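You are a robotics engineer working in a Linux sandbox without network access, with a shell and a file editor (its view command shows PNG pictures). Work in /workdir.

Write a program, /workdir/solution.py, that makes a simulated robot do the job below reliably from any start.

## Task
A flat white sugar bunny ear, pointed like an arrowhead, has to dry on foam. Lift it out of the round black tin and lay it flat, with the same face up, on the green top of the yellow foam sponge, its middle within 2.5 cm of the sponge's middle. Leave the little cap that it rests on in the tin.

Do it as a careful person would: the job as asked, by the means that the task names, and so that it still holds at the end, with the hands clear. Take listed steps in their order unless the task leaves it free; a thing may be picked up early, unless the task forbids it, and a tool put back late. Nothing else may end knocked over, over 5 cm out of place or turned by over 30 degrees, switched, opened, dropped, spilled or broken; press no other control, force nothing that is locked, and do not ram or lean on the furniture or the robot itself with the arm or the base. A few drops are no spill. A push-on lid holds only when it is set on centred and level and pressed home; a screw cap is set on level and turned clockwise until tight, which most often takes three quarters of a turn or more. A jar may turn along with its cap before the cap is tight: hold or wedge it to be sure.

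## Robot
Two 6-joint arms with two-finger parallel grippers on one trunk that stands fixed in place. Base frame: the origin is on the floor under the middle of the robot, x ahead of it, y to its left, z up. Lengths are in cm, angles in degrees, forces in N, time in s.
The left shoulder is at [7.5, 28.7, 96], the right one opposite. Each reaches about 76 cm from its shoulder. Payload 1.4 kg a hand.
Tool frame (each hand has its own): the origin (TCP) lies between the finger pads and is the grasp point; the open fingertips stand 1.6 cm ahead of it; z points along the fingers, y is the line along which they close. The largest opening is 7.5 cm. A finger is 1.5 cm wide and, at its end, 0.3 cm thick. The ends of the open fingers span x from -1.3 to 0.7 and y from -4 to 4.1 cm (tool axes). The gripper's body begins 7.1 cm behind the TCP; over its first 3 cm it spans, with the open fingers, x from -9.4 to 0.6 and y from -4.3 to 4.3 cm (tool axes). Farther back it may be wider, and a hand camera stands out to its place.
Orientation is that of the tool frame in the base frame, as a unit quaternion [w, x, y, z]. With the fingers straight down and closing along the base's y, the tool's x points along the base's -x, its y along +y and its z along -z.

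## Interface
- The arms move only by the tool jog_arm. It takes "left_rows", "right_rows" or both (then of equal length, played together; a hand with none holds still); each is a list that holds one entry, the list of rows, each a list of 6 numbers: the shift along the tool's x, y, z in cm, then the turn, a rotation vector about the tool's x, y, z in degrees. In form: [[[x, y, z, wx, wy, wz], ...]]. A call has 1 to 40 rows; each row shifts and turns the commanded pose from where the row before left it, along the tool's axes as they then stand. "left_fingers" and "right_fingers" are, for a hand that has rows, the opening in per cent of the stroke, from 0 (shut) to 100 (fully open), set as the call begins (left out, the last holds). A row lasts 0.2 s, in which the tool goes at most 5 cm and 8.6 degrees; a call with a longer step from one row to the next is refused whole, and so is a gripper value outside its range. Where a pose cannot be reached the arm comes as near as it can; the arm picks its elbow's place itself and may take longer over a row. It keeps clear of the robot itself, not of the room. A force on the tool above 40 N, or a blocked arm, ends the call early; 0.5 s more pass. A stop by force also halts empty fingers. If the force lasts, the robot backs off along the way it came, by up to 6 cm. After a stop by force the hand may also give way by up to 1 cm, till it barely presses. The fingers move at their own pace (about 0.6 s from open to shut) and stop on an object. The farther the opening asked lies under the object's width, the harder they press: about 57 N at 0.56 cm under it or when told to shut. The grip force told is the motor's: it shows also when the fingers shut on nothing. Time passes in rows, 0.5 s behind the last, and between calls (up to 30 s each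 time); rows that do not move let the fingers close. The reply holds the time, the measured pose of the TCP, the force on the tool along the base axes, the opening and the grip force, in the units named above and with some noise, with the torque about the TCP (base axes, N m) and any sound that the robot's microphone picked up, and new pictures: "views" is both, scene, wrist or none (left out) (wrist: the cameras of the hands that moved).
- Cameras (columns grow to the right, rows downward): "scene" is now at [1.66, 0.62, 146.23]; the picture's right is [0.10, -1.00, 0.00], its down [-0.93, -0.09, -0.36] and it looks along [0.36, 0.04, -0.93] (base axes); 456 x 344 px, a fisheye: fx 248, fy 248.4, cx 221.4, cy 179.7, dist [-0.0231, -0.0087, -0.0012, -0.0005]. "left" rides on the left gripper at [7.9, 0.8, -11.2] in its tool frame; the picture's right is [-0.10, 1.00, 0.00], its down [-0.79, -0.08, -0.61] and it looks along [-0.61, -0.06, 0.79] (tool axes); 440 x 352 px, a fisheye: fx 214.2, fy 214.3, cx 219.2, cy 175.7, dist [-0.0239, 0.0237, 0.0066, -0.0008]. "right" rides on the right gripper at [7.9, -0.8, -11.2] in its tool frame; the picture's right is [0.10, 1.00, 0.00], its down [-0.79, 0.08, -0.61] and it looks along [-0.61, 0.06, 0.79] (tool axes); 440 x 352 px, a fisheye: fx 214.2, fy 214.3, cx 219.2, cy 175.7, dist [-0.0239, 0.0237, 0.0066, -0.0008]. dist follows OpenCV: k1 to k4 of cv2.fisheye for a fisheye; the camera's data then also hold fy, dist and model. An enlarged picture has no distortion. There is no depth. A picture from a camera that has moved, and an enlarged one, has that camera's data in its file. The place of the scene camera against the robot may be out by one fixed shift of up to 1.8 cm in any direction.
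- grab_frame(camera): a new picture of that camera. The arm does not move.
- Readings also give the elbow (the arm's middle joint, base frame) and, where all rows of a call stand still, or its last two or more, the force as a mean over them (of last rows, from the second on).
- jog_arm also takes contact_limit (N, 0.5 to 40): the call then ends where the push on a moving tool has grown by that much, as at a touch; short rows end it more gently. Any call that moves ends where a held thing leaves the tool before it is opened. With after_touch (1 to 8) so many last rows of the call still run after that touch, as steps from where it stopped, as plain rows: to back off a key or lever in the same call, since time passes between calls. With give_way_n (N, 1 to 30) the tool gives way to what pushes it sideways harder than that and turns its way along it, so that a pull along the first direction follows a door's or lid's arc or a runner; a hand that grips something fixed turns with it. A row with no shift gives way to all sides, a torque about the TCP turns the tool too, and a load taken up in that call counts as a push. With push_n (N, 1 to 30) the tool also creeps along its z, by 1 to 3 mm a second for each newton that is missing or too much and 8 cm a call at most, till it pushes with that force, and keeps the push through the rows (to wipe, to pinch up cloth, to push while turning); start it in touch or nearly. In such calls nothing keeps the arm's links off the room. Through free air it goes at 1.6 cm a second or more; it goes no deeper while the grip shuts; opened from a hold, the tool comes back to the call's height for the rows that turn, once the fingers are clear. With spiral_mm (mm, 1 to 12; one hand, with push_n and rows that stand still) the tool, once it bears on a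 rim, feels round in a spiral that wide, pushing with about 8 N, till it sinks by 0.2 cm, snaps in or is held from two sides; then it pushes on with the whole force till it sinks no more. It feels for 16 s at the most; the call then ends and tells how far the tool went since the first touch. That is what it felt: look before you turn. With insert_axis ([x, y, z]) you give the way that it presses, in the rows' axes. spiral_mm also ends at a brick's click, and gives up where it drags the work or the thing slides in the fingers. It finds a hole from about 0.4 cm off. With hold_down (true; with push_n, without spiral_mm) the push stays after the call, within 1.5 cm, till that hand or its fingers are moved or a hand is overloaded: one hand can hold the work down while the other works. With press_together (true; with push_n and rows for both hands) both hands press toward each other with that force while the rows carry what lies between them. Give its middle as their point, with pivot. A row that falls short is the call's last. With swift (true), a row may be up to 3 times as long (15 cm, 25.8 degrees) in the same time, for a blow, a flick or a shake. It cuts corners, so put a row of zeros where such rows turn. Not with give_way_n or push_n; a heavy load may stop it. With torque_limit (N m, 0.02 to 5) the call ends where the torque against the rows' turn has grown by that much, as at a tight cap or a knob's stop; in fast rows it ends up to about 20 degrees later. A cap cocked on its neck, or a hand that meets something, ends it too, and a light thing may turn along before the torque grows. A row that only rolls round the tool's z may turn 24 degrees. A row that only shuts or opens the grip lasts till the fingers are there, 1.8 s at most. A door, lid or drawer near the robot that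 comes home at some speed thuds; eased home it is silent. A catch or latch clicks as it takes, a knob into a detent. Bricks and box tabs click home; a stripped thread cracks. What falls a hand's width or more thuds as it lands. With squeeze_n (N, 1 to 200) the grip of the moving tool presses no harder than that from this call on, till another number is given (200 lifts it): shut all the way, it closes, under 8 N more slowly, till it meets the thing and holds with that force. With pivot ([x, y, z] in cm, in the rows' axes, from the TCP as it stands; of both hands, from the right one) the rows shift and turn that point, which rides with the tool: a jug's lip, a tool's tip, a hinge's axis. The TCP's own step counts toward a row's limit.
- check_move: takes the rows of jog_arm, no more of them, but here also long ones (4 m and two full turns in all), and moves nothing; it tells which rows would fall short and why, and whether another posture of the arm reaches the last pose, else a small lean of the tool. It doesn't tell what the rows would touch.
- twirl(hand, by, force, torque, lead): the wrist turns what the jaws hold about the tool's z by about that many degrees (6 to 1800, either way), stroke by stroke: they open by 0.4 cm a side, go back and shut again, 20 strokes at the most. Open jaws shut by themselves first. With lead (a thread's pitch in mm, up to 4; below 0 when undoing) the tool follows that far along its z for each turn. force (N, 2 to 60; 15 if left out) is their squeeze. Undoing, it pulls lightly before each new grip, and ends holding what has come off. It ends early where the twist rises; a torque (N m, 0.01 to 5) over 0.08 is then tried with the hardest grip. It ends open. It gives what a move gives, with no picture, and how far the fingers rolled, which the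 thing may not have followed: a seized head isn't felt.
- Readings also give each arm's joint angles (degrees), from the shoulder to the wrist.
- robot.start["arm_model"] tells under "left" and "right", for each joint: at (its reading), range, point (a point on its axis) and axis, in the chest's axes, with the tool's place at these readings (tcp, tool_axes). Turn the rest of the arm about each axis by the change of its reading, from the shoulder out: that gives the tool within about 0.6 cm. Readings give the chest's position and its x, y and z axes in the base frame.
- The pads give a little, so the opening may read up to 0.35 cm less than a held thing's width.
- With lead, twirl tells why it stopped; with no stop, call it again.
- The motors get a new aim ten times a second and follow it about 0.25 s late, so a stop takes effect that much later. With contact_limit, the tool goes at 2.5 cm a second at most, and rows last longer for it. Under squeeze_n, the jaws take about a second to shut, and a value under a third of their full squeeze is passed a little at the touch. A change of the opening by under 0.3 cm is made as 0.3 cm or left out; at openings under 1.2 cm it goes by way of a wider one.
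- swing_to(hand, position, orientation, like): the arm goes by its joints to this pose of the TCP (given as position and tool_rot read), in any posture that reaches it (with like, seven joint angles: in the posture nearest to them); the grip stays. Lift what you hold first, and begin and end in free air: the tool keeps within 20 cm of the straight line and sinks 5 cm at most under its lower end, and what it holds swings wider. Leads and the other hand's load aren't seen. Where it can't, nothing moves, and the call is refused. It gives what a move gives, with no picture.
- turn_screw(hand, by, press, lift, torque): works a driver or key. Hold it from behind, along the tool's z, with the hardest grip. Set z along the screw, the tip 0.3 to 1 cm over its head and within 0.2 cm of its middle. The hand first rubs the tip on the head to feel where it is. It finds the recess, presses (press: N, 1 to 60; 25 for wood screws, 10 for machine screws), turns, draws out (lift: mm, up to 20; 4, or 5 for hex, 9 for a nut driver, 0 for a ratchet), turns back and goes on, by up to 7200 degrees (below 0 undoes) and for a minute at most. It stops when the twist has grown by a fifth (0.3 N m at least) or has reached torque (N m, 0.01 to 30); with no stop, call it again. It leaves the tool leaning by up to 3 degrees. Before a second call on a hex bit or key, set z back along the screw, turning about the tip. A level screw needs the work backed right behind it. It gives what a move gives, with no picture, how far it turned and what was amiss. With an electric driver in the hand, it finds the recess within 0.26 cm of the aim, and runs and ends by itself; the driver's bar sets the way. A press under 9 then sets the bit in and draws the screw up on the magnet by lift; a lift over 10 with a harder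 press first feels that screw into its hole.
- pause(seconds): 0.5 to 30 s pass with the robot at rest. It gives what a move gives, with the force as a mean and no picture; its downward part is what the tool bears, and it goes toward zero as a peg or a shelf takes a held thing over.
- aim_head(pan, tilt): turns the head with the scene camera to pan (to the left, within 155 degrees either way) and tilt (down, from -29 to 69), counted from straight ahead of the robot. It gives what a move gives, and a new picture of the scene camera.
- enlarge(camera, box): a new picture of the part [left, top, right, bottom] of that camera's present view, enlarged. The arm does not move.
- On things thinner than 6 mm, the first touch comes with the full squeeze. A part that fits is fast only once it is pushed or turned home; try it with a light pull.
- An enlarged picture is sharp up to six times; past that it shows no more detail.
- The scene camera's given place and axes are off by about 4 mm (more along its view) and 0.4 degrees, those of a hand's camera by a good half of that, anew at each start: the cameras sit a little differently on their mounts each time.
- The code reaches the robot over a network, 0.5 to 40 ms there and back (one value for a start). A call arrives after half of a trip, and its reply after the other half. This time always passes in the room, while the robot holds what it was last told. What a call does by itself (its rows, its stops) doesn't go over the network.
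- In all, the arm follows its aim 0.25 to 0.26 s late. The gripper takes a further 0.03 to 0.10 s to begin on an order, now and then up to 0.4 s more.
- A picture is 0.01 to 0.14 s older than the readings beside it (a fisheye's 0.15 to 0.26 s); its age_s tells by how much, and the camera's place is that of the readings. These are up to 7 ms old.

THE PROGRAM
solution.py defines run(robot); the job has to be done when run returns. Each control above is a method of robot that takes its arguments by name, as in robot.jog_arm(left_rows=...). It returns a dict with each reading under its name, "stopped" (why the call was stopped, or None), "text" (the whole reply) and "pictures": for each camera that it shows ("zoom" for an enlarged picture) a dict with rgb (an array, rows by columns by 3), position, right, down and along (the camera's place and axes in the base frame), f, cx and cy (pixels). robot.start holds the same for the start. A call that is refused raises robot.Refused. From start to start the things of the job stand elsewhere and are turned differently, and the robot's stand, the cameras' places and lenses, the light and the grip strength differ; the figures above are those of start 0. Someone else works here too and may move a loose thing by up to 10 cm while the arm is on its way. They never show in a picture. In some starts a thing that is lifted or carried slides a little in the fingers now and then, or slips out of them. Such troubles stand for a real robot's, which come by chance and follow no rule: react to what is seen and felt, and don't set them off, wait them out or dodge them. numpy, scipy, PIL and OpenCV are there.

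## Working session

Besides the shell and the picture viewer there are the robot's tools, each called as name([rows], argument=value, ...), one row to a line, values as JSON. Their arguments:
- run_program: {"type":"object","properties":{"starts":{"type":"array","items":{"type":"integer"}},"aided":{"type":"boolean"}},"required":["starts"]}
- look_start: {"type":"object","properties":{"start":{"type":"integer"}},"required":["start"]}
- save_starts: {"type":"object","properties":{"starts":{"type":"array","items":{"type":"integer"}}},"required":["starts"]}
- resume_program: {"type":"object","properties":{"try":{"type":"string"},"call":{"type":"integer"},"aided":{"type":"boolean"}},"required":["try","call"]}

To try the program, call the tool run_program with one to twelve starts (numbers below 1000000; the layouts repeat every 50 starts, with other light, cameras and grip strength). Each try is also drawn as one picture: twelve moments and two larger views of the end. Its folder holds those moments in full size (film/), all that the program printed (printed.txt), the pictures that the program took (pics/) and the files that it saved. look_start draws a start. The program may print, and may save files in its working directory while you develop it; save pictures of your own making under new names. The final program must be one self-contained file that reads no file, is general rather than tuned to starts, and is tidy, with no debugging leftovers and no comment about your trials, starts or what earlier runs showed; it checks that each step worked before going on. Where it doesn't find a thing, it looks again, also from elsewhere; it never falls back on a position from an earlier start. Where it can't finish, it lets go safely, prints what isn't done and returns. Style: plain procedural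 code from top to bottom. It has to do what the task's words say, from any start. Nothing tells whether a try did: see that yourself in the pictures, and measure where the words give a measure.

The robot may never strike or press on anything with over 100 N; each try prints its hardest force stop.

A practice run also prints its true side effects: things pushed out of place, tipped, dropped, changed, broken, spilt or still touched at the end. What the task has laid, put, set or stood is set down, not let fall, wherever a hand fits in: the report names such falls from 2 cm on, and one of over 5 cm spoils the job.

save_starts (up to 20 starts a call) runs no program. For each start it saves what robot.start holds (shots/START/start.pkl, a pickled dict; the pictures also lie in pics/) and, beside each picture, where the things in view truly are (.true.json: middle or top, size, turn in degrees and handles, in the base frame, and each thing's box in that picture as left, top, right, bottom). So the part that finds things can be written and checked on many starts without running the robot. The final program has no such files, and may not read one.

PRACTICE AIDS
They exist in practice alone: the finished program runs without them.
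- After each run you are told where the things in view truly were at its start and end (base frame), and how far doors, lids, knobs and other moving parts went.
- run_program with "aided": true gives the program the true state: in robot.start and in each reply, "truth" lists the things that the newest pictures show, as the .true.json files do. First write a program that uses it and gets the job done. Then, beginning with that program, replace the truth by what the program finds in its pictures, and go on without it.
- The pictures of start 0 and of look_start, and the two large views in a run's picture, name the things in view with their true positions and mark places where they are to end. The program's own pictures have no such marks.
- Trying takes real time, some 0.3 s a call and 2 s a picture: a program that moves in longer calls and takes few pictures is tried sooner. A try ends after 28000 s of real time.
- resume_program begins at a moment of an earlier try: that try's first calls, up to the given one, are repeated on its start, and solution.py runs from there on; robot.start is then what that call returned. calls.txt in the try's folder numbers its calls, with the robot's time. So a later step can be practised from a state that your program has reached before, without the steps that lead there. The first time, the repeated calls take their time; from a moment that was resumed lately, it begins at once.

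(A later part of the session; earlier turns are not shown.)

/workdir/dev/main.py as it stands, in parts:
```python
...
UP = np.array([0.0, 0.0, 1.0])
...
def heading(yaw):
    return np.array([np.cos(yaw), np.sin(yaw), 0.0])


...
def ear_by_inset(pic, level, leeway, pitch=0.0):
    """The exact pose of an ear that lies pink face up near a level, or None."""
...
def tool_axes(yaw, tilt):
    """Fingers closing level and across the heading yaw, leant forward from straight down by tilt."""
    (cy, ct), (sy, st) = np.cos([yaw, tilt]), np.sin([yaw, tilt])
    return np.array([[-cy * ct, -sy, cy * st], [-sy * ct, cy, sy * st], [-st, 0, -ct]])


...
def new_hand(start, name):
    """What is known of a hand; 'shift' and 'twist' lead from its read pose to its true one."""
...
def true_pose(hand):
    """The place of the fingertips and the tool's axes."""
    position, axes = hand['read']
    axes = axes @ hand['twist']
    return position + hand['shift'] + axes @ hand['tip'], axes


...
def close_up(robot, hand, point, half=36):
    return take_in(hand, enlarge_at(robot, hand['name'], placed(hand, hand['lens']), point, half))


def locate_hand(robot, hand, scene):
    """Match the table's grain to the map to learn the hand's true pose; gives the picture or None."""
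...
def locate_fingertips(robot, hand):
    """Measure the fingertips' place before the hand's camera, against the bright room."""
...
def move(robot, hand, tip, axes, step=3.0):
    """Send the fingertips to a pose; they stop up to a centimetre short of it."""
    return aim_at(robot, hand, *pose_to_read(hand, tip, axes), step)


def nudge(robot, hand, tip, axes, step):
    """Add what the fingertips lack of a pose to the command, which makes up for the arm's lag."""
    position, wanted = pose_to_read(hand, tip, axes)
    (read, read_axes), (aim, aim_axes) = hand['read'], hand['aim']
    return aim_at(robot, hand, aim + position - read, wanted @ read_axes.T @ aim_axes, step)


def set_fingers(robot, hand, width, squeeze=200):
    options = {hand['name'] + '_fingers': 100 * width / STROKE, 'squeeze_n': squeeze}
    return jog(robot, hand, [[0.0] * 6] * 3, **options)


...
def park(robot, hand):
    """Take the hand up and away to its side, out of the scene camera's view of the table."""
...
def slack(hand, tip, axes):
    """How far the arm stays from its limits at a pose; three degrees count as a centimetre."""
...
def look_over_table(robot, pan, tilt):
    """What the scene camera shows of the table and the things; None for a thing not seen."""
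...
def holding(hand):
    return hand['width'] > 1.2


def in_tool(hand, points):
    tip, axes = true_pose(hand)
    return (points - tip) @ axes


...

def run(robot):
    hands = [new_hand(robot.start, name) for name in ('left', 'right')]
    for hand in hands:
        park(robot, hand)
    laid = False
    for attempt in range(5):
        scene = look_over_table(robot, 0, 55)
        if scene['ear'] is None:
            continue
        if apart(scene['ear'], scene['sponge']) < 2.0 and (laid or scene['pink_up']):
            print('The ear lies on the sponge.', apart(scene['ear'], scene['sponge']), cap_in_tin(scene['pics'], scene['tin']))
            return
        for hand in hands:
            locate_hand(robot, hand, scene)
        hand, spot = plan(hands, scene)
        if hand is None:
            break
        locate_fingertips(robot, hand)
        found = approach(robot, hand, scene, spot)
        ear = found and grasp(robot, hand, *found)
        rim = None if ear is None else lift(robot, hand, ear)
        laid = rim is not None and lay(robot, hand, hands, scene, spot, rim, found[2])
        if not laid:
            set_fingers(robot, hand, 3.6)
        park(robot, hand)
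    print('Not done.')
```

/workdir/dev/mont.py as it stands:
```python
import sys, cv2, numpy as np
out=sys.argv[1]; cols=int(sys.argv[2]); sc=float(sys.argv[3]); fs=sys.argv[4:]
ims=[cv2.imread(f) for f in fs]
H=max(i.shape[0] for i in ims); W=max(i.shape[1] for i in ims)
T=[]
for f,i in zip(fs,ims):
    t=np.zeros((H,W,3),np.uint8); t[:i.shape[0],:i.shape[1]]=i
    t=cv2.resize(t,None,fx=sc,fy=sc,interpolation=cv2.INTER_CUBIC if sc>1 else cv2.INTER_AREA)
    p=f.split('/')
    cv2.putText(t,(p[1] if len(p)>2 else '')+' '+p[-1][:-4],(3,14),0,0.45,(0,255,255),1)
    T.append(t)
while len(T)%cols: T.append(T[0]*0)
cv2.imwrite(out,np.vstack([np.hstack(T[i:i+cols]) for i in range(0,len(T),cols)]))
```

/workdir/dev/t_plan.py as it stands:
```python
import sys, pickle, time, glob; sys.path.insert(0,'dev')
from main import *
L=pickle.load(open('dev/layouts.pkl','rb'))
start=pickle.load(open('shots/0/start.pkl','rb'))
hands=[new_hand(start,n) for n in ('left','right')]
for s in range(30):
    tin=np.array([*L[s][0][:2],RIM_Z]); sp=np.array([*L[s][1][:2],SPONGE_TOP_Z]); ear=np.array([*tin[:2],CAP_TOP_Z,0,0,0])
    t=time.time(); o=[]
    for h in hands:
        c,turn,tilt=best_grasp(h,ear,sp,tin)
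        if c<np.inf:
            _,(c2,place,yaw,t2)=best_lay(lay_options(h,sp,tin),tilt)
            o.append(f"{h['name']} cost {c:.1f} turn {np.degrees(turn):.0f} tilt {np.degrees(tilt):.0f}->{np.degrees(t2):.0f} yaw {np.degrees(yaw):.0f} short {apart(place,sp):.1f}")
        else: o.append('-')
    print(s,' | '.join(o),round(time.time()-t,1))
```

run_program(starts=[0,2,3,7])

```text
start 0: the program ran to its end; ended at 133 s after 133 calls; force stops 1, the hardest at 40 N; side effects: none; picture: runs/011_start0/film.png
truly, at the start (base frame, cm): sugar bunny ear middle [51.0, -15.0, 77.7], turned 0.0 degrees; sponge middle [48.7, 18.1, 77.6]; cake tin middle [51.0, -15.0, 79.7], turned -90.0 degrees
truly, at the end (base frame, cm): sugar bunny ear middle [57.5, -15.1, 76.6], turned 46.0 degrees; sponge middle [48.7, 18.1, 77.6]; cake tin middle [51.0, -15.0, 79.7], turned -90.0 degrees
truly, parts that move: golden syrup bottle flip lid turns from 0 (shut) to 150 (open) degrees: -0 at the start, -0 to -0 on the way, -0 at the end
0.97]
      located right 265 [-1.11 -0.82  0.38] [ 0.7   0.02 -3.5 ] tip [ 55.38 -16.    89.16]
   approach 11.5 [ 56.51 -15.81  76.45   7.09   0.01   0.  ]
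   grasp right 30.38 [-45.  30.]
      located right 205 [-1.16 -0.77  0.3 ] [ 0.63 -0.09 -3.52] tip [ 55.81 -16.29  86.79]
   approach 10.5 [ 56.52 -15.82  76.45   7.09   0.01   0.  ]
      located right 46 [-1.11 -0.81  0.26] [ 0.51 -0.13 -3.57] tip [ 56.05 -16.3   82.78]
   approach 6 [ 56.53 -15.89  76.46   7.09   0.01   0.  ]
      NOT located 7
   approach 3 [ 56.52 -16.    76.47   7.09   0.01   0.  ]
      see None w 4.01
      tin score 0.57 0.2
   scene tin [ 49.64 -15.92  83.5 ] sponge [47.55 17.61 79.2 ] ear [ 55.62 -15.67  77.5    7.07  -0.     0.  ] True
      located left 126 [-1.07 -0.65  0.09] [ 2.89  1.14 -2.15] tip [ 25.59  44.92 100.15]
      located right 129 [-1.49 -1.05  0.47] [ 0.18 -0.01 -3.56] tip [ 26.75 -46.32 100.07]
   plan [47.55 17.61 79.2 ] [  inf 21.01]
      located right 253 [-1.14 -0.78  0.39] [ 0.69 -0.06 -3.49] tip [ 55.34 -15.88  89.1 ]
   approach 11.5 [ 56.5  -15.82  76.46   7.09   0.01   0.  ]
   grasp right 30.23 [-45.  30.]
      located right 190 [-1.15 -0.79  0.33] [ 0.57 -0.14 -3.54] tip [ 55.83 -16.38  86.89]
   approach 10.5 [ 56.52 -15.84  76.48   7.09   0.01   0.  ]
      located right 45 [-1.16 -0.82  0.27] [ 0.54 -0.2  -3.56] tip [ 55.96 -16.26  82.88]
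   approach 6 [ 56.5  -15.88  76.47   7.09   0.01   0.  ]
      NOT located 11
   approach 3 [ 56.44 -15.88  76.49   7.09   0.01  -0.  ]
      see None w 4.01
      tin score 0.57 0.2
   scene tin [ 49.64 -15.92  83.5 ] sponge [47.55 17.6  79.2 ] ear [ 55.62 -15.67  77.5    7.07  -0.     0.  ] True
      located left 131 [-1.07 -0.69  0.13] [ 2.83  1.17 -2.17] tip [ 25.58  44.89 100.19]
      located right 100 [-1.36 -1.07  0.46] [ 0.09  0.22 -3.66] tip [ 26.42 -46.36 100.  ]
   plan [47.55 17.6  79.2 ] [  inf 20.94]
      located right 229 [-1.11 -0.82  0.37] [ 0.65  0.04 -3.52] tip [ 55.36 -16.    88.98]
   approach 11.5 [ 56.5  -15.83  76.48   7.09   0.01   0.  ]
   grasp right 30.17 [-45.  30.]
      located right 217 [-1.15 -0.76  0.31] [ 0.61 -0.1  -3.55] tip [ 55.91 -16.3   86.93]
   approach 10.5 [ 56.52 -15.83  76.47   7.09   0.01   0.  ]
      located right 38 [-1.12 -0.81  0.29] [ 0.48 -0.03 -3.59] tip [ 56.13 -16.28  82.79]
   approach 6 [ 56.54 -15.89  76.46   7.09   0.01   0.  ]
      NOT located 7
   approach 3 [ 56.49 -15.91  76.52   7.09   0.     0.  ]
      see None w 4.01
Not done.

start 2: the program ran to its end; ended at 58 s after 57 calls; force stops 0; side effects: none; picture: runs/011_start2/film.png
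truly, at the start (base frame, cm): sugar bunny ear middle [38.6, -7.0, 77.7], turned 0.0 degrees; sponge middle [40.8, 19.5, 77.6]; cake tin middle [38.6, -7.0, 79.7], turned -90.0 degrees; lid middle [38.6, -7.0, 76.9], turned -90.0 degrees; tub lid middle [59.1, 16.5, 76.4], turned -90.0 degrees; ramekin middle [55.1, -4.5, 78.3], turned -90.0 degrees; golden syrup bottle flip lid middle [65.6, -10.0, 93.1], turned to -0.0 degrees (shut 0.0, open 150.0)
truly, at the end (base frame, cm): sugar bunny ear middle [40.9, 19.7, 79.4], turned -20.0 degrees; sponge middle [40.8, 19.5, 77.6]
truly, parts that move: golden syrup bottle flip lid turns from 0 (shut) to 150 (open) degrees: -0 at the start, -0 to -0 on the way, -0 at the end
.1  79.2 ] ear [37.04 -6.38 77.5   6.28 -0.    0.  ] True
      located left 566 [-1.32  0.75  0.39] [ 1.34 -0.45  0.82] tip [ 25.41  46.87 100.28]
      located right 290 [-1.99 -0.51  0.28] [ 2.43 -4.19  2.43] tip [ 25.3  -46.59 100.19]
   plan [39.46 20.1  79.2 ] [1.34 4.17]
      tips left 0 68 [0.62 0.17 1.55]
      located left 657 [-1.3   0.9  -0.32] [-0.67  0.34  1.44] tip [36.37 -5.83 88.64]
   approach 11.5 [37.16 -6.28 77.55  6.28  0.    0.  ]
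   grasp left 1.28 [ 0.  17.5]
      located left 665 [-1.46  0.75 -0.33] [-0.55  0.52  1.61] tip [36.04 -6.23 88.43]
   approach 10.5 [37.1  -6.32 77.54  6.28  0.    0.  ]
      located left 440 [-1.41  0.77 -0.32] [-0.51  0.53  1.58] tip [36.47 -6.5  84.34]
   approach 6 [37.1  -6.35 77.5   6.28  0.    0.  ]
      located left 262 [-1.39  0.82 -0.36] [-0.51  0.55  1.56] tip [36.61 -6.55 81.23]
   approach 3 [36.96 -6.35 77.67  6.28 -0.   -0.  ]
      see [37.03 -6.42 77.55  6.28  0.01 -0.  ] w 4.0 tip-ear [-0.66  0.14  1.03] roll -0.2
      see [36.98 -6.45 77.54  6.28  0.01 -0.  ] w 4.0 tip-ear [-0.74  0.2   0.08] roll 0.2
      see [36.97 -6.46 77.56  6.28  0.01  0.  ] w 4.0 tip-ear [-0.61  0.09  0.06] roll 0.2
      see [36.93 -6.49 77.56  6.28  0.01 -0.  ] w 2.39 tip-ear [-0.58  0.05 -0.  ] roll 0.1
      see [37.03 -6.65 77.61  6.27  0.01 -0.  ] w 2.05 tip-ear [-0.54 -0.01  0.  ] roll -0.3
      see [36.68 -6.24 79.07  6.28 -0.01  0.  ] w 2.05 tip-ear [-0.57  0.01  0.05] roll 0.9
   lay None 0.23 [39.46 20.1  79.2 ] [-16.46  17.5 ]
      located left 897 [-1.38  0.63  0.13] [0.49 0.49 1.25] tip [38.82 20.14 87.16]
      sponge [39.45 20.32 79.2 ] w 2.05
   lay None 0.23 [39.46 20.1  79.2 ] [-16.46  17.5 ]
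      located left 905 [-1.35  0.65  0.11] [0.59 0.46 1.18] tip [38.69 20.32 86.73]
      sponge [39.44 20.33 79.2 ] w 2.05
   lay 2.5 0.23 [39.46 20.1  79.2 ] [-16.46  17.5 ]
      located left 724 [-1.33  0.65  0.13] [0.63 0.4  1.18] tip [39.07 20.24 82.25]
      sponge [39.42 20.36 79.2 ] w 2.05
   lay 0.9 0.23 [39.46 20.1  79.2 ] [-16.46  17.5 ]
      located left 649 [-1.29  0.7   0.1 ] [0.61 0.41 1.14] tip [39.09 20.24 80.52]
      sponge [39.36 20.39 79.2 ] w 2.05
      down [0.05 0.1  0.07] 2.05
      see [39.5  20.45 79.33  5.94  0.01 -0.  ] w 3.56 tip-ear [-0.56  0.    0.01] roll 0.3
      tin score 0.53 0.23
   scene tin [36.92 -6.68 83.5 ] sponge [39.43 20.08 79.2 ] ear [39.46 20.48 79.2   5.92 -0.   -0.  ] True
      cap area 6.6528
The ear lies on the sponge. 0.40034602667059677 True

start 3: the program ran to its end; ended at 127 s after 124 calls; force stops 0; side effects: ear tipped; picture: runs/011_start3/film.png
truly, at the start (base frame, cm): sugar bunny ear middle [51.0, -16.9, 77.7], turned 0.0 degrees; sponge middle [51.3, 2.6, 77.6]; cake tin middle [51.0, -16.9, 79.7], turned -90.0 degrees
truly, at the end (base frame, cm): sugar bunny ear middle [55.7, -12.7, 76.6], turned -163.0 degrees; sponge middle [51.3, 2.6, 77.6]; cake tin middle [51.0, -16.9, 79.7], turned -90.0 degrees; lid middle [51.1, -16.8, 76.9], turned -91.0 degrees
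truly, parts that move: golden syrup bottle flip lid turns from 0 (shut) to 150 (open) degrees: -0 at the start, -0 to -0 on the way, -0 at the end
 13.48]
      located right 125 [ 1.18 -1.1  -0.07] [-1.26  0.57  0.85] tip [ 56.4  -14.52  89.07]
   approach 11.5 None
      rim [ 56.72 -13.94  77.5    3.42   0.     0.  ] 0.017
   grasp right 12.74 [195.  30.]
      located right 114 [ 1.17 -1.13 -0.09] [-1.29  0.57  0.84] tip [ 56.96 -13.88  88.4 ]
   approach 10.5 None
      rim [ 56.73 -13.98  77.5    3.43   0.     0.  ] 0.015
      NOT located 40 28
      tin score 0.49 0.19
      rim [ 56.34 -13.71  77.5    3.35   0.     0.  ] 0.062
   scene tin [ 52.04 -17.96  83.5 ] sponge [52.51  1.6  79.2 ] ear [ 56.34 -13.71  77.5    3.35   0.     0.  ] False
      located left 178 [ 1.63 -1.48 -0.43] [ 1.68 -0.23 -2.03] tip [28.69 44.62 99.69]
      located right 78 [ 1.31 -0.26  0.13] [-1.8  -1.    1.06] tip [ 27.15 -44.85  99.78]
   plan [52.51  1.6  79.2 ] [  inf 13.61]
      located right 126 [ 1.21 -1.15 -0.07] [-1.4   0.64  0.8 ] tip [ 56.39 -14.56  89.16]
   approach 11.5 None
      rim [ 56.74 -13.96  77.5    3.43   0.     0.  ] 0.016
   grasp right 12.69 [195.  30.]
      located right 110 [ 1.18 -1.13 -0.1 ] [-1.33  0.64  0.82] tip [ 57.04 -13.75  88.78]
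   approach 10.5 None
      rim [ 56.75 -14.01  77.5    3.43   0.     0.  ] 0.015
      located right 34 [ 1.16 -1.03 -0.12] [-1.31  0.52  0.75] tip [ 57.02 -13.73  84.34]
   approach 6 None
      rim [ 56.55 -14.11  77.5    3.34   0.     0.  ] 0.056
      NOT located 12
   approach 3 None
The ear is not where it was seen.
      tin score 0.49 0.19
      rim [ 56.34 -13.71  77.5    3.36   0.     0.  ] 0.061
   scene tin [ 52.04 -17.96  83.5 ] sponge [52.5  1.6 79.2] ear [ 56.34 -13.71  77.5    3.36   0.     0.  ] False
      located left 159 [ 1.63 -1.55 -0.36] [ 1.56 -0.17 -2.06] tip [28.69 44.56 99.76]
      located right 79 [ 1.25 -0.31  0.12] [-1.85 -1.08  1.07] tip [ 27.15 -45.29 100.06]
   plan [52.5  1.6 79.2] [ inf 13.6]
      located right 125 [ 1.21 -1.11 -0.08] [-1.34  0.59  0.82] tip [ 56.37 -14.52  89.18]
   approach 11.5 None
      rim [ 56.75 -13.95  77.5    3.42   0.     0.  ] 0.016
   grasp right 12.8 [195.  30.]
      located right 114 [ 1.17 -1.09 -0.08] [-1.25  0.55  0.81] tip [ 57.11 -13.81  88.85]
   approach 10.5 None
      rim [ 56.74 -13.95  77.5    3.42   0.     0.  ] 0.015
      located right 32 [ 1.16 -1.11 -0.13] [-1.21  0.54  0.8 ] tip [ 57.27 -13.74  84.37]
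   approach 6 None
      rim [ 56.52 -14.11  77.5    3.31   0.     0.  ] 0.067
      NOT located 19
   approach 3 None
The ear is not where it was seen.
Not done.

start 7: the program ran to its end; ended at 143 s after 144 calls; force stops 0; side effects: none; picture: runs/011_start7/film.png
truly, at the start (base frame, cm): sugar bunny ear middle [51.0, -12.9, 77.7], turned 0.0 degrees; sponge middle [59.5, 20.4, 77.6]; cake tin middle [51.0, -12.9, 79.7], turned -90.0 degrees; lid middle [51.0, -12.9, 76.9], turned -90.0 degrees
truly, at the end (base frame, cm): sugar bunny ear middle [59.2, 20.3, 79.4], turned -12.0 degrees; sponge middle [59.5, 20.4, 77.6]
truly, parts that move: golden syrup bottle flip lid turns from 0 (shut) to 150 (open) degrees: -0 at the start, -0 to -0 on the way, -0 at the end
ft 164 [ 1.28 -1.76 -0.43] [ 3.8   1.2  -1.13] tip [ 26.94  43.14 100.26]
      located right 88 [ 0.1  -1.33  0.37] [-1.24 -1.27 -0.64] tip [ 26.52 -45.55 100.55]
   plan [59.84 19.33 79.2 ] [1.75  inf]
      located left 392 [ 1.08  0.47 -0.37] [-3.34  2.01  1.53] tip [42.12  3.96 89.32]
   approach 13.0 [43.21  1.91 75.95  6.8   0.01  0.  ]
   grasp left 1.72 [ 0. 20.]
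      located left 353 [ 1.06  0.57 -0.62] [-3.69  1.9   1.39] tip [42.62  2.   87.25]
   approach 12.0 [43.27  1.95 75.82  6.81  0.01  0.  ]
      located left 312 [ 1.05  0.55 -0.57] [-3.57  1.84  1.49] tip [42.98  1.68 82.85]
   approach 6 [43.2   1.92 75.97  6.8   0.01  0.  ]
      located left 246 [ 1.04  0.58 -0.58] [-3.54  1.84  1.53] tip [42.79  1.82 79.76]
   approach 3 [43.19  1.89 75.99  6.81  0.01  0.  ]
      see [43.14  1.79 75.98  6.8   0.01 -0.  ] w 3.99 tip-ear [-0.38 -0.35  1.02] roll -0.2
      see [43.15  1.79 75.98  6.8   0.01 -0.  ] w 3.99 tip-ear [-0.44 -0.29  0.32] roll 0.2
      see [43.16  1.76 75.97  6.8   0.01 -0.  ] w 2.39 tip-ear [-0.52 -0.27  0.12] roll 0.0
      see [43.14  1.73 75.94  6.8   0.01 -0.  ] w 2.39 tip-ear [-0.52 -0.27  0.12] roll -0.1
      see [43.11  1.72 75.91  6.8   0.01 -0.  ] w 2.39 tip-ear [-0.52 -0.27  0.12] roll -0.0
      see [43.15  1.77 75.91  6.78  0.01 -0.  ] w 2.05 tip-ear [-0.54 -0.29  0.11] roll 0.0
      see [42.55  2.34 76.79  6.79 -0.    0.  ] w 2.05 tip-ear [-0.54 -0.28  0.11] roll 1.7
   lay None 0.71 [59.84 19.33 79.2 ] [-11.21  25.  ]
      located left 570 [ 0.81 -0.57 -0.72] [ 0.97  3.57 -0.21] tip [58.86 18.35 87.33]
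      sponge [59.92 19.47 79.2 ] w 2.05
   lay None 0.64 [59.84 19.33 79.2 ] [-11.21  25.  ]
      located left 628 [ 0.82 -0.41 -0.87] [ 1.2   3.64 -0.08] tip [58.77 19.7  85.93]
      sponge [59.83 19.52 79.2 ] w 2.05
   lay 2.5 0.65 [59.84 19.33 79.2 ] [-11.21  25.  ]
      located left 574 [ 0.87 -0.34 -0.77] [ 1.13  3.54 -0.06] tip [59.45 19.51 83.05]
      sponge [59.89 19.49 79.2 ] w 2.05
   lay 0.9 0.64 [59.84 19.33 79.2 ] [-11.21  25.  ]
      located left 544 [ 0.85 -0.36 -0.79] [ 1.15  3.58 -0.05] tip [59.27 19.53 80.92]
      sponge [59.83 19.62 79.2 ] w 2.05
      down [-0.1   0.01  0.01] 2.05
      see [59.6  19.36 79.22  6.07  0.01 -0.  ] w 3.57 tip-ear [-0.4   0.09  0.33] roll -0.0
      tin score 0.51 0.22
   scene tin [ 51.32 -14.12  83.5 ] sponge [59.84 19.33 79.2 ] ear [59.57 19.36 79.2   6.05 -0.   -0.  ] True
      cap area 8.4384
The ear lies on the sponge. 0.27274075227736405 True
```

```bash
cd /workdir; for s in 0 3 7; do echo "== $s"; head -62 runs/011_start$s/printed.txt | cut -c1-420; done
```

```text
== 0
      tin score 0.58 0.21
   scene tin [ 49.76 -15.92  83.5 ] sponge [47.65 17.59 79.2 ] ear [ 50.11 -15.78  77.5    6.29  -0.     0.  ] True
      located left 110 [-0.96 -0.64  0.12] [ 2.95  1.16 -2.02] tip [ 25.64  44.88 100.13]
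      located right 99 [-1.34 -1.14  0.52] [ 0.06  0.11 -3.65] tip [ 25.76 -47.2  100.57]
   plan [47.65 17.59 79.2 ] [ inf 4.76]
      tips right 0 68 [ 0.58 -0.03  1.77]
      located right 263 [-1.07 -0.82  0.45] [ 0.64 -0.34 -3.6 ] tip [ 49.7  -15.67  89.23]
   approach 11.5 [ 50.02 -15.72  77.68   6.29   0.     0.  ]
   grasp right 4.52 [ 0. 25.]
      located right 257 [-1.09 -0.81  0.36] [ 0.65 -0.13 -3.68] tip [ 49.26 -15.84  87.51]
   approach 10.5 [ 49.99 -15.74  77.6    6.29   0.     0.  ]
      located right 143 [-1.06 -0.78  0.41] [ 0.58 -0.28 -3.63] tip [ 49.58 -15.71  84.38]
   approach 6 [ 50.02 -15.73  77.64   6.29   0.01   0.  ]
      located right 96 [-1.04 -0.79  0.36] [ 0.58 -0.2  -3.67] tip [ 49.58 -15.72  81.25]
   approach 3 [ 49.96 -15.74  77.67   6.29   0.    -0.  ]
      see [ 49.89 -15.69  77.69   6.29   0.01   0.  ] w 4.0 tip-ear [-0.53 -0.02  0.93] roll 0.0
      see [ 49.89 -15.69  77.7    6.29   0.01   0.  ] w 4.0 tip-ear [-0.63 -0.03  0.29] roll 0.0
      see [ 49.85 -15.68  77.74   6.29   0.01   0.  ] w 2.4 tip-ear [-0.61 -0.02 -0.09] roll -0.1
The right hand stopped early: stopped in row 2 (right hand): the force on the tool passed its limit at 40 N (the readings are from after the stop); the commanded pose is now the measured one
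t: 30.6
left_position: [26.88, 45.66, 101.78]
left_tool_rot: [0.125, -0.004, 0.992, 0.004]
left_contact_force: [0.7, 0.6, -0.4]
left_mean force: [-1.46, -1.86, -1.08]
left_torque: [0.02, 0.01, -0.03]
left_gripper_width: 7.5
left_grip_force: 0.1
left_joint angles: [-36.6, -5.0, 0.0, 99.8, 73.3, 81.8, -35.3]
left_elbow: [5.81, 29.8, 122.3]
right_position: [50.53, -14.75, 79.56]
right_tool_rot: [0.22 tip [ 49.74 -15.57  78.08]
      see None w 1.14
The fingers did not close on the ear alone.
      tin score 0.57 0.2
   scene tin [ 49.64 -15.92  83.5 ] sponge [47.55 17.6  79.2 ] ear [ 55.62 -15.67  77.5    7.06  -0.     0.  ] True
      located left 135 [-1.07 -0.72  0.09] [ 2.83  1.11 -2.14] tip [ 25.59  44.86 100.17]
      located right 114 [-1.46 -1.07  0.48] [ 0.1   0.02 -3.6 ] tip [ 26.49 -46.36 100.07]
   plan [47.55 17.6  79.2 ] [ inf 16.3]
      located right 217 [-1.06 -0.86  0.39] [ 0.78  0.24 -3.48] tip [ 55.56 -16.12  89.02]
   approach 11.5 [ 56.49 -15.81  76.48   7.09   0.01   0.  ]
   grasp right 30.31 [-45.  30.]
      located right 155 [-1.16 -0.74  0.26] [ 0.66 -0.01 -3.54] tip [ 55.59 -16.29  85.61]
   approach 10.5 [ 56.5  -15.81  76.49   7.09   0.01   0.  ]
      located right 48 [-1.1  -0.66  0.41] [ 0.64 -0.07 -3.46] tip [ 56.14 -16.11  83.17]
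   approach 6 [ 56.55 -15.76  76.56   7.09   0.01   0.  ]
      NOT located 13
   approach 3 [ 56.53 -15.72  76.61   7.09   0.    -0.  ]
      see None w 4.01
      tin score 0.56 0.2
   scene tin [ 49.64 -15.92  83.5 ] sponge [47.55 17.6  79.2 ] ear [ 55.62 -15.67  77.5    7.07  -0.     0.  ] True
      located left 135 [-1.05 -0.67  0.08] [ 2.88  1.15 -2.15] tip [ 25.61  44.9  100.16]
      located right 98 [-1.46 -0.97  0.49] [ 0.24  0.08 -3.59] tip [ 26.69 -46.55  99.74]
   plan [47.55 17.6  79.2 ] [  inf 20.97]
      located right 265 [-1.11 -0.82  0.38] [ 0.7   0.02 -3.5 ] tip [ 55.38 -16.    89.16]
   approach 11.5 [ 56.51 -15.81  76.45   7.09   0.01   0.  ]
   grasp right 30.38 [-45.  30.]
      located right 205 [-1.16 -0.77  0.3 ] [ 0.63 -0.09 -3.52] tip [ 55.81 -16.29  86.79]
   approach 10.5 [ 56.52 -15.82  76.45   7.09   0.01   0.  ]
      located right 46 [-1.11 -0.81  0.26] [ 0.51 -0.13 -3.57] tip [ 56.05 -16.3   82.78]
   approach 6 [ 56.53 -15.89  76.46   7.09   0.01   0.  ]
      NOT located 7
   approach 3 [ 56.52 -16.    76.47   7.09   0.01   0.  ]
== 3
      tin score 0.51 0.19
   scene tin [ 52.16 -17.84  83.5 ] sponge [52.6   1.67 79.2 ] ear [ 52.37 -17.87  77.5    6.28  -0.     0.  ] True
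      located left 174 [ 1.65 -1.57 -0.29] [ 1.45 -0.11 -2.06] tip [28.57 44.45 99.84]
      located right 74 [ 1.42 -0.36  0.25] [-1.69 -1.02  1.22] tip [ 28.35 -46.53 100.22]
   plan [52.6   1.67 79.2 ] [ inf 2.15]
      tips right 0 68 [ 0.6  -0.34  1.49]
      located right 209 [ 1.41 -0.84 -0.09] [-1.13  0.77  0.64] tip [ 51.72 -18.36  89.  ]
   approach 11.5 [ 52.49 -17.78  77.44   6.28   0.01  -0.  ]
   grasp right 2.12 [ 0. 20.]
      located right 196 [ 1.44 -0.85 -0.08] [-1.01  0.76  0.64] tip [ 51.86 -18.12  88.24]
   approach 10.5 [ 52.49 -17.77  77.47   6.28   0.01  -0.  ]
      located right 142 [ 1.45 -0.91 -0.09] [-1.06  0.78  0.65] tip [ 52.02 -18.05  84.23]
   approach 6 [ 52.44 -17.79  77.52   6.28   0.01  -0.  ]
      located right 80 [ 1.46 -0.92 -0.12] [-1.12  0.85  0.61] tip [ 52.05 -18.05  81.22]
   approach 3 [ 52.42 -17.79  77.53   6.29   0.01  -0.  ]
      see [ 52.31 -17.74  77.59   6.29   0.01   0.  ] w 4.0 tip-ear [-0.37 -0.07  0.94] roll -0.1
      see [ 52.31 -17.75  77.58   6.29   0.01  -0.  ] w 4.0 tip-ear [-0.66  0.06  0.32] roll 0.4
      see [ 52.29 -17.72  77.62   6.29   0.01  -0.  ] w 2.4 tip-ear [-0.58  0.08 -0.03] roll -0.0
      see [ 52.37 -17.64  77.62   6.28   0.01   0.  ] w 2.06 tip-ear [-0.6   0.01  0.01] roll 0.0
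      see [ 51.8  -17.79  79.19   6.27  -0.01  -0.  ] w 2.06 tip-ear [-0.59  0.    0.  ] roll -0.4
The right hand stopped early: stopped in row 5 (right hand): the held thing left the tool; the commanded pose is now the measured one
t: 34.3
left_position: [27.24, 46.16, 101.8]
left_tool_rot: [0.129, -0.001, 0.992, 0.002]
left_contact_force: [-0.9, 0.2, 0.1]
left_torque: [0.0, 0.01, -0.02]
left_gripper_width: 7.5
left_grip_force: 0.2
left_joint angles: [-37.2, -3.9, 0.0, 98.8, 73.1, 81.3, -36.1]
left_elbow: [6.1, 30.09, 122.29]
right_position: [49.76, -16.75, 86.99]
right_tool_rot: [0.164, -0.007, 0.986, -0.016]
right_contact_ tip [ 51.11 -18.03  85.27]
      tin score 0.49 0.19
      rim [ 54.8  -21.74  77.5    3.29   0.     0.  ] 0.06
   scene tin [ 52.04 -17.96  83.5 ] sponge [52.5   1.61 79.2 ] ear [ 54.8  -21.74  77.5    3.29   0.     0.  ] False
      located left 191 [ 1.7  -1.48 -0.39] [ 1.71 -0.11 -1.98] tip [28.76 44.61 99.73]
      located right 61 [ 1.27 -0.39  0.02] [-2.02 -1.18  1.07] tip [ 26.76 -45.46  99.73]
   plan [52.5   1.61 79.2 ] [ inf 3.98]
      located right 218 [ 1.25 -0.93 -0.02] [-1.64  0.63  0.87] tip [ 54.85 -22.18  89.24]
   approach 11.5 None
      rim [ 55.14 -21.83  77.5    3.31   0.     0.  ] 0.014
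   grasp right 5.03 [180.  25.]
      located right 193 [ 1.3  -1.   -0.06] [-1.24  0.67  0.85] tip [ 55.57 -21.82  88.47]
   approach 10.5 None
      rim [ 55.15 -21.91  77.5    3.3    0.     0.  ] 0.015
      located right 141 [ 1.38 -1.01 -0.14] [-1.15  0.72  0.87] tip [ 55.66 -21.73  84.03]
   approach 6 None
      rim [ 55.01 -21.96  77.5    3.29   0.     0.  ] 0.015
      located right 112 [ 1.35 -1.   -0.12] [-1.2   0.77  0.82] tip [ 55.38 -21.65  81.01]
   approach 3 None
The ear is not where it was seen.
      tin score 0.49 0.21
      rim [ 56.34 -13.71  77.5    3.36   0.     0.  ] 0.062
   scene tin [ 52.04 -17.96  83.5 ] sponge [52.5  1.6 79.2] ear [ 56.34 -13.71  77.5    3.36   0.     0.  ] False
      located left 180 [ 1.69 -1.51 -0.37] [ 1.65 -0.09 -2.  ] tip [28.74 44.58 99.75]
      located right 61 [ 1.4  -0.26  0.22] [-1.72 -0.85  1.08] tip [ 26.94 -45.29  99.97]
   plan [52.5  1.6 79.2] [  inf 13.48]
      located right 125 [ 1.18 -1.1  -0.07] [-1.26  0.57  0.85] tip [ 56.4  -14.52  89.07]
   approach 11.5 None
      rim [ 56.72 -13.94  77.5    3.42   0.     0.  ] 0.017
   grasp right 12.74 [195.  30.]
== 7
      tin score 0.51 0.2
   scene tin [ 51.2  -14.12  83.5 ] sponge [59.79 19.26 79.2 ] ear [ 51.3  -14.07  77.5    6.3   -0.     0.  ] True
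      located left 181 [ 1.31 -1.8  -0.49] [ 3.84  1.43 -0.76] tip [27.9 43.9 99.4]
      located right 100 [-0.01 -1.31  0.39] [-1.17 -1.16 -0.64] tip [ 27.02 -47.33 100.36]
   plan [59.79 19.26 79.2 ] [inf inf]
   plan [42.8  1.6 76. ] [ inf 2.14]
      tips right 0 68 [0.45 0.06 1.72]
      located right 357 [ 0.25 -1.38  0.27] [-0.47  0.05 -0.75] tip [ 50.87 -14.36  89.05]
   approach 11.5 [ 51.39 -13.98  77.51   6.28  -0.     0.  ]
   grasp right 2.09 [ 0. 20.]
      located right 368 [ 0.24 -1.4   0.21] [-0.45  0.13 -0.74] tip [ 50.8  -14.2   87.69]
   approach 10.5 [ 51.35 -13.98  77.57   6.28  -0.     0.  ]
      located right 249 [ 0.25 -1.45  0.22] [-0.54  0.12 -0.72] tip [ 51.06 -14.03  84.42]
   approach 6 [ 51.4  -13.99  77.52   6.29   0.01  -0.  ]
      located right 141 [ 0.23 -1.49  0.19] [-0.53  0.05 -0.71] tip [ 51.06 -13.97  81.28]
   approach 3 [ 51.37 -14.01  77.56   6.28   0.    -0.  ]
      see [ 51.31 -14.04  77.62   6.28   0.01  -0.  ] w 3.99 tip-ear [-0.58  0.01  0.86] roll 0.2
      see [ 51.28 -13.99  77.59   6.28   0.01  -0.  ] w 3.99 tip-ear [-0.6  -0.02  0.38] roll 0.1
      see [ 51.22 -13.98  77.62   6.28   0.     0.  ] w 2.39 tip-ear [-0.51  0.02 -0.07] roll 0.0
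      see [ 51.54 -13.86  77.6    6.28   0.01  -0.  ] w 2.05 tip-ear [-0.52  0.02  0.04] roll 0.3
      see [ 50.76 -14.17  79.02   6.27  -0.02  -0.  ] w 2.05 tip-ear [-0.55  0.01  0.07] roll -0.5
   lay None 1.16 [42.8  1.6 76. ] [30.65 22.5 ]
      located right 304 [ 0.41 -1.48 -0.02] [-0.08  0.24 -0.96] tip [42.36  0.93 86.93]
   lay None 1.16 [42.8  1.6 76. ] [30.65 22.5 ]
      located right 313 [ 0.4  -1.47 -0.06] [-0.07  0.28 -0.99] tip [42.44  1.06 86.95]
   lay 2.5 1.16 [42.8  1.6 76. ] [30.65 22.5 ]
      located right 172 [ 0.45 -1.63 -0.04] [-0.09  0.22 -1.03] tip [42.64  1.26 79.34]
   lay 0.9 1.16 [42.8  1.6 76. ] [30.65 22.5 ]
      located right 145 [ 0.48 -1.73 -0.07] [-0.05  0.23 -0.98] tip [42.65  1.28 77.6 ]
      down [ 0.03 -0.03  0.12] 2.05
      see [42.88  1.66 75.99  6.82  0.01 -0.  ] w 3.53 tip-ear [-0.46 -0.32  0.21] roll 0.1
      tin score 0.52 0.21
   scene tin [ 51.32 -14.12  83.5 ] sponge [59.86 19.36 79.2 ] ear [42.84  1.59 76.    6.8  -0.    0.  ] True
      located left 233 [ 1.27 -1.79 -0.45] [ 3.78  1.43 -0.87] tip [27.97 44.   99.51]
      located right 91 [ 0.18 -1.19  0.53] [-1.02 -0.92 -0.63] tip [ 26.52 -45.38 100.63]
   plan [59.86 19.36 79.2 ] [1.74  inf]
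      tips left 0 68 [ 0.96 -0.07  1.54]
      located left 365 [ 1.07  0.5  -0.35] [-3.43  1.81  1.58] tip [41.97  4.07 89.42]
   approach 13.0 [42.91  1.67 75.94  6.81  0.01  0.  ]
   grasp left 1.76 [ 0.  22.5]
      located left 372 [ 1.09  0.61 -0.63] [-3.73  1.81  1.62] tip [42.35  1.8  87.15]
   approach 12.0 [42.91  1.68 75.97  6.82  0.01  0.  ]
      located left 287 [ 1.14  0.69 -0.59] [-3.65  1.68  1.58] tip [42.63  1.5  82.85]
   approach 6 [42.92  1.67 75.97  6.82  0.01  0.  ]
      located left 234 [ 1.14  0.71 -0.61] [-3.63  1.69  1.6 ] tip [42.59  1.46 79.58]
   approach 3 [42.9   1.66 76.01  6.82  0.01  0.  ]
      see [42.9   1.6  76.    6.82  0.01 -0.  ] w 3.99 tip-ear [-0.46 -0.34  1.03] roll -0.1
      see [42.9   1.61 75.99  6.82  0.01 -0.  ] w 3.99 tip-ear [-0.64 -0.27  0.33] roll -0.1
      see [42.91  1.66 75.96  6.82  0.01 -0.  ] w 2.39 tip-ear [-0.77 -0.31  0.1 ] roll 0.2
      see [42.99  1.73 75.94  6.82  0.01 -0.  ] w 2.39 tip-ear [-0.77 -0.32  0.1 ] roll 0.3
      see [43.04  1.82 75.9   6.82  0.01 -0.  ] w 2.39 tip-ear [-0.77 -0.32  0.11] roll 0.4
      see [43.31  1.65 75.93  6.83  0.01 -0.  ] w 1.9 tip-ear [-0.76 -0.42  0.16] roll -0.4
The left hand stopped early: stopped in row 5 (left hand): the held thing left the tool; the commanded pose is now the measured one
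t: 85.3
left_position: [41.41, 0.99, 79.03]
left_tool_rot: [0.207, -0.262, 0.942, 0.027]
left_contact_force: [0.5, 0.1, -0.6]
left_torque: [-0.02, -0.02, 0.01]
left_gripper_width: 0.0
left_grip_force: 8.4
left_joint angles: [42.2, 43.9, 0.0, 87.6, 37.9, 111.8, 71.4]
left_elbow: [21.01, 16.41, 115.0]
```

```bash
cd /workdir; sed -n 20,36p runs/011_start0/calls.txt; ls runs/011_start0/pics | grep png | head -40 | tr '\n' ' '; d=runs/011_start0/pics; python dev/mont.py dev/a.png 4 1 $(ls $d/*zoom.png | sed -n '9,13p') $(ls $d/*zoom.png | sed -n '19,21p')
```

```text
20 20.9 s jog_arm
21 21.0 s grab_frame
22 21.4 s enlarge
23 22.8 s jog_arm
24 22.8 s grab_frame
25 23.2 s enlarge
26 24.8 s jog_arm
27 24.8 s enlarge
28 26.1 s jog_arm
29 26.1 s enlarge
30 27.9 s jog_arm
31 29.2 s jog_arm
32 29.3 s enlarge
33 30.6 s jog_arm
34 30.6 s enlarge
35 32.4 s jog_arm
36 34.4 s jog_arm
000_left.png 000_right.png 000_scene.png 003_scene.png 004_zoom.png 005_zoom.png 006_zoom.png 007_left.png 008_right.png 012_zoom.png 013_zoom.png 017_right.png 018_zoom.png 020_right.png 021_zoom.png 023_right.png 024_zoom.png 027_right.png 028_zoom.png 030_zoom.png 032_zoom.png 036_zoom.png 038_zoom.png 043_scene.png 044_zoom.png 045_zoom.png 046_zoom.png 047_left.png 048_right.png 052_right.png 053_zoom.png 055_right.png 056_zoom.png 058_right.png 059_zoom.png 062_right.png 063_zoom.png 065_zoom.png 070_scene.png 071_zoom.png 
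```

View /workdir/dev/a.png

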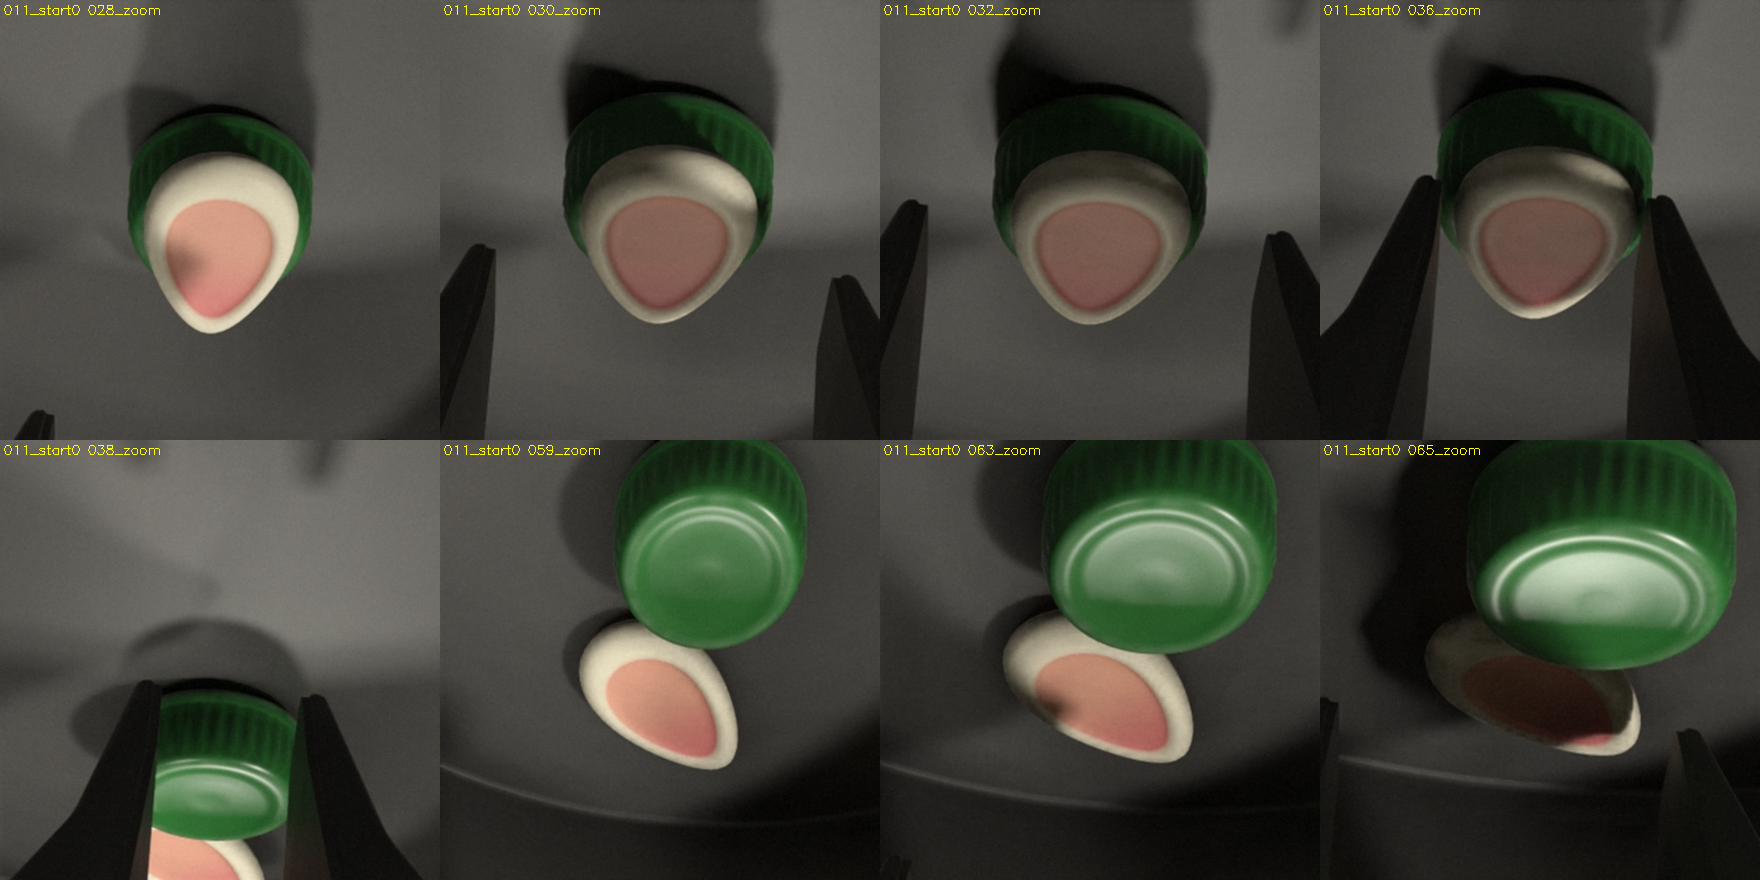

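```bash
cd /workdir; python - <<'E'
s=open('dev/main.py').read()
s=s[:s.index('def run(robot):')]+'''
import sys
def run(robot):
    out = []
    real = print
    globals()['print'] = lambda *a: out.append(' '.join(str(x) for x in a))
    try:
        trial(robot, real)
    finally:
        open('log.txt', 'w').write('\\n'.join(out))

def trial(robot, say):
    hands = [new_hand(robot.start, name) for name in ('left', 'right')]
    for hand in hands:
        park(robot, hand)
    scene = look_over_table(robot, 0, 55)
    hand = hands[1]
    locate_hand(robot, hand, scene)
    locate_fingertips(robot, hand)
    ear = scene['ear']
    L = np.array([9, 9, 30, 3, 0.005, 0.01])
    tilt = np.radians(22)
    set_fingers(robot, hand, 4.6)
    def gp(ear): return ear[:3] - 0.5 * heading(ear[3] + np.pi / 2)
    ear[3] = 0
    for h in (11, 6, 3):
        ax = tool_axes(ear[3] + np.pi / 2, tilt)
        goal = gp(ear) + [-0.3 * (h - 3), 0, h]
        ok = move(robot, hand, goal, ax)
        locate_hand(robot, hand, scene)
        pic = close_up(robot, hand, ear[:3])
        e = ear_by_inset(pic, ear[2], L)
        say('h', h, ok, 'slack', round(slack(hand, goal, ax), 1), e)
        ear = ear if e is None else e
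    def see(tag, ear, L=L):
        e = ear_by_inset(close_up(robot, hand, ear[:3]), ear[2], L)
        tip, ax = true_pose(hand)
        say(tag, 'w', hand['width'], 'tip', tip, *(['none'] if e is None else ['in tool', in_tool(hand, e[:3]), np.degrees(e[3:]).round(0) % 360]))
        return ear if e is None else e
    for h in (1.0, 0.2, -0.7):
        nudge(robot, hand, gp(ear) + h * UP, tool_axes(ear[3] + np.pi / 2, tilt), 0.5)
        ear = see(f'down {h}', ear)
    set_fingers(robot, hand, 0, 4)
    ear = see('shut', ear)
    m = in_tool(hand, ear[:3])
    tip0, ax = true_pose(hand)
    def held():
        tip, ax = true_pose(hand)
        return np.r_[tip + ax @ m, ear[3:]]
    H = np.array([9, 9, 30, 3, 0.005, 1])
    for d in ([0, 0, 3.2], [-2, 0, 11], [-6, 14, 11], [-6, 0, 11], [-6, 14, 11], [-2, 0, 11], [0, 0, 3]):
        ok = move(robot, hand, tip0 + d, ax, 1.5)
        see(f'go {d} {ok} t', held(), H)
        if not holding(hand):
            return
'''
open('solution.py','w').write(s)
E
```

```text
(no output)
```

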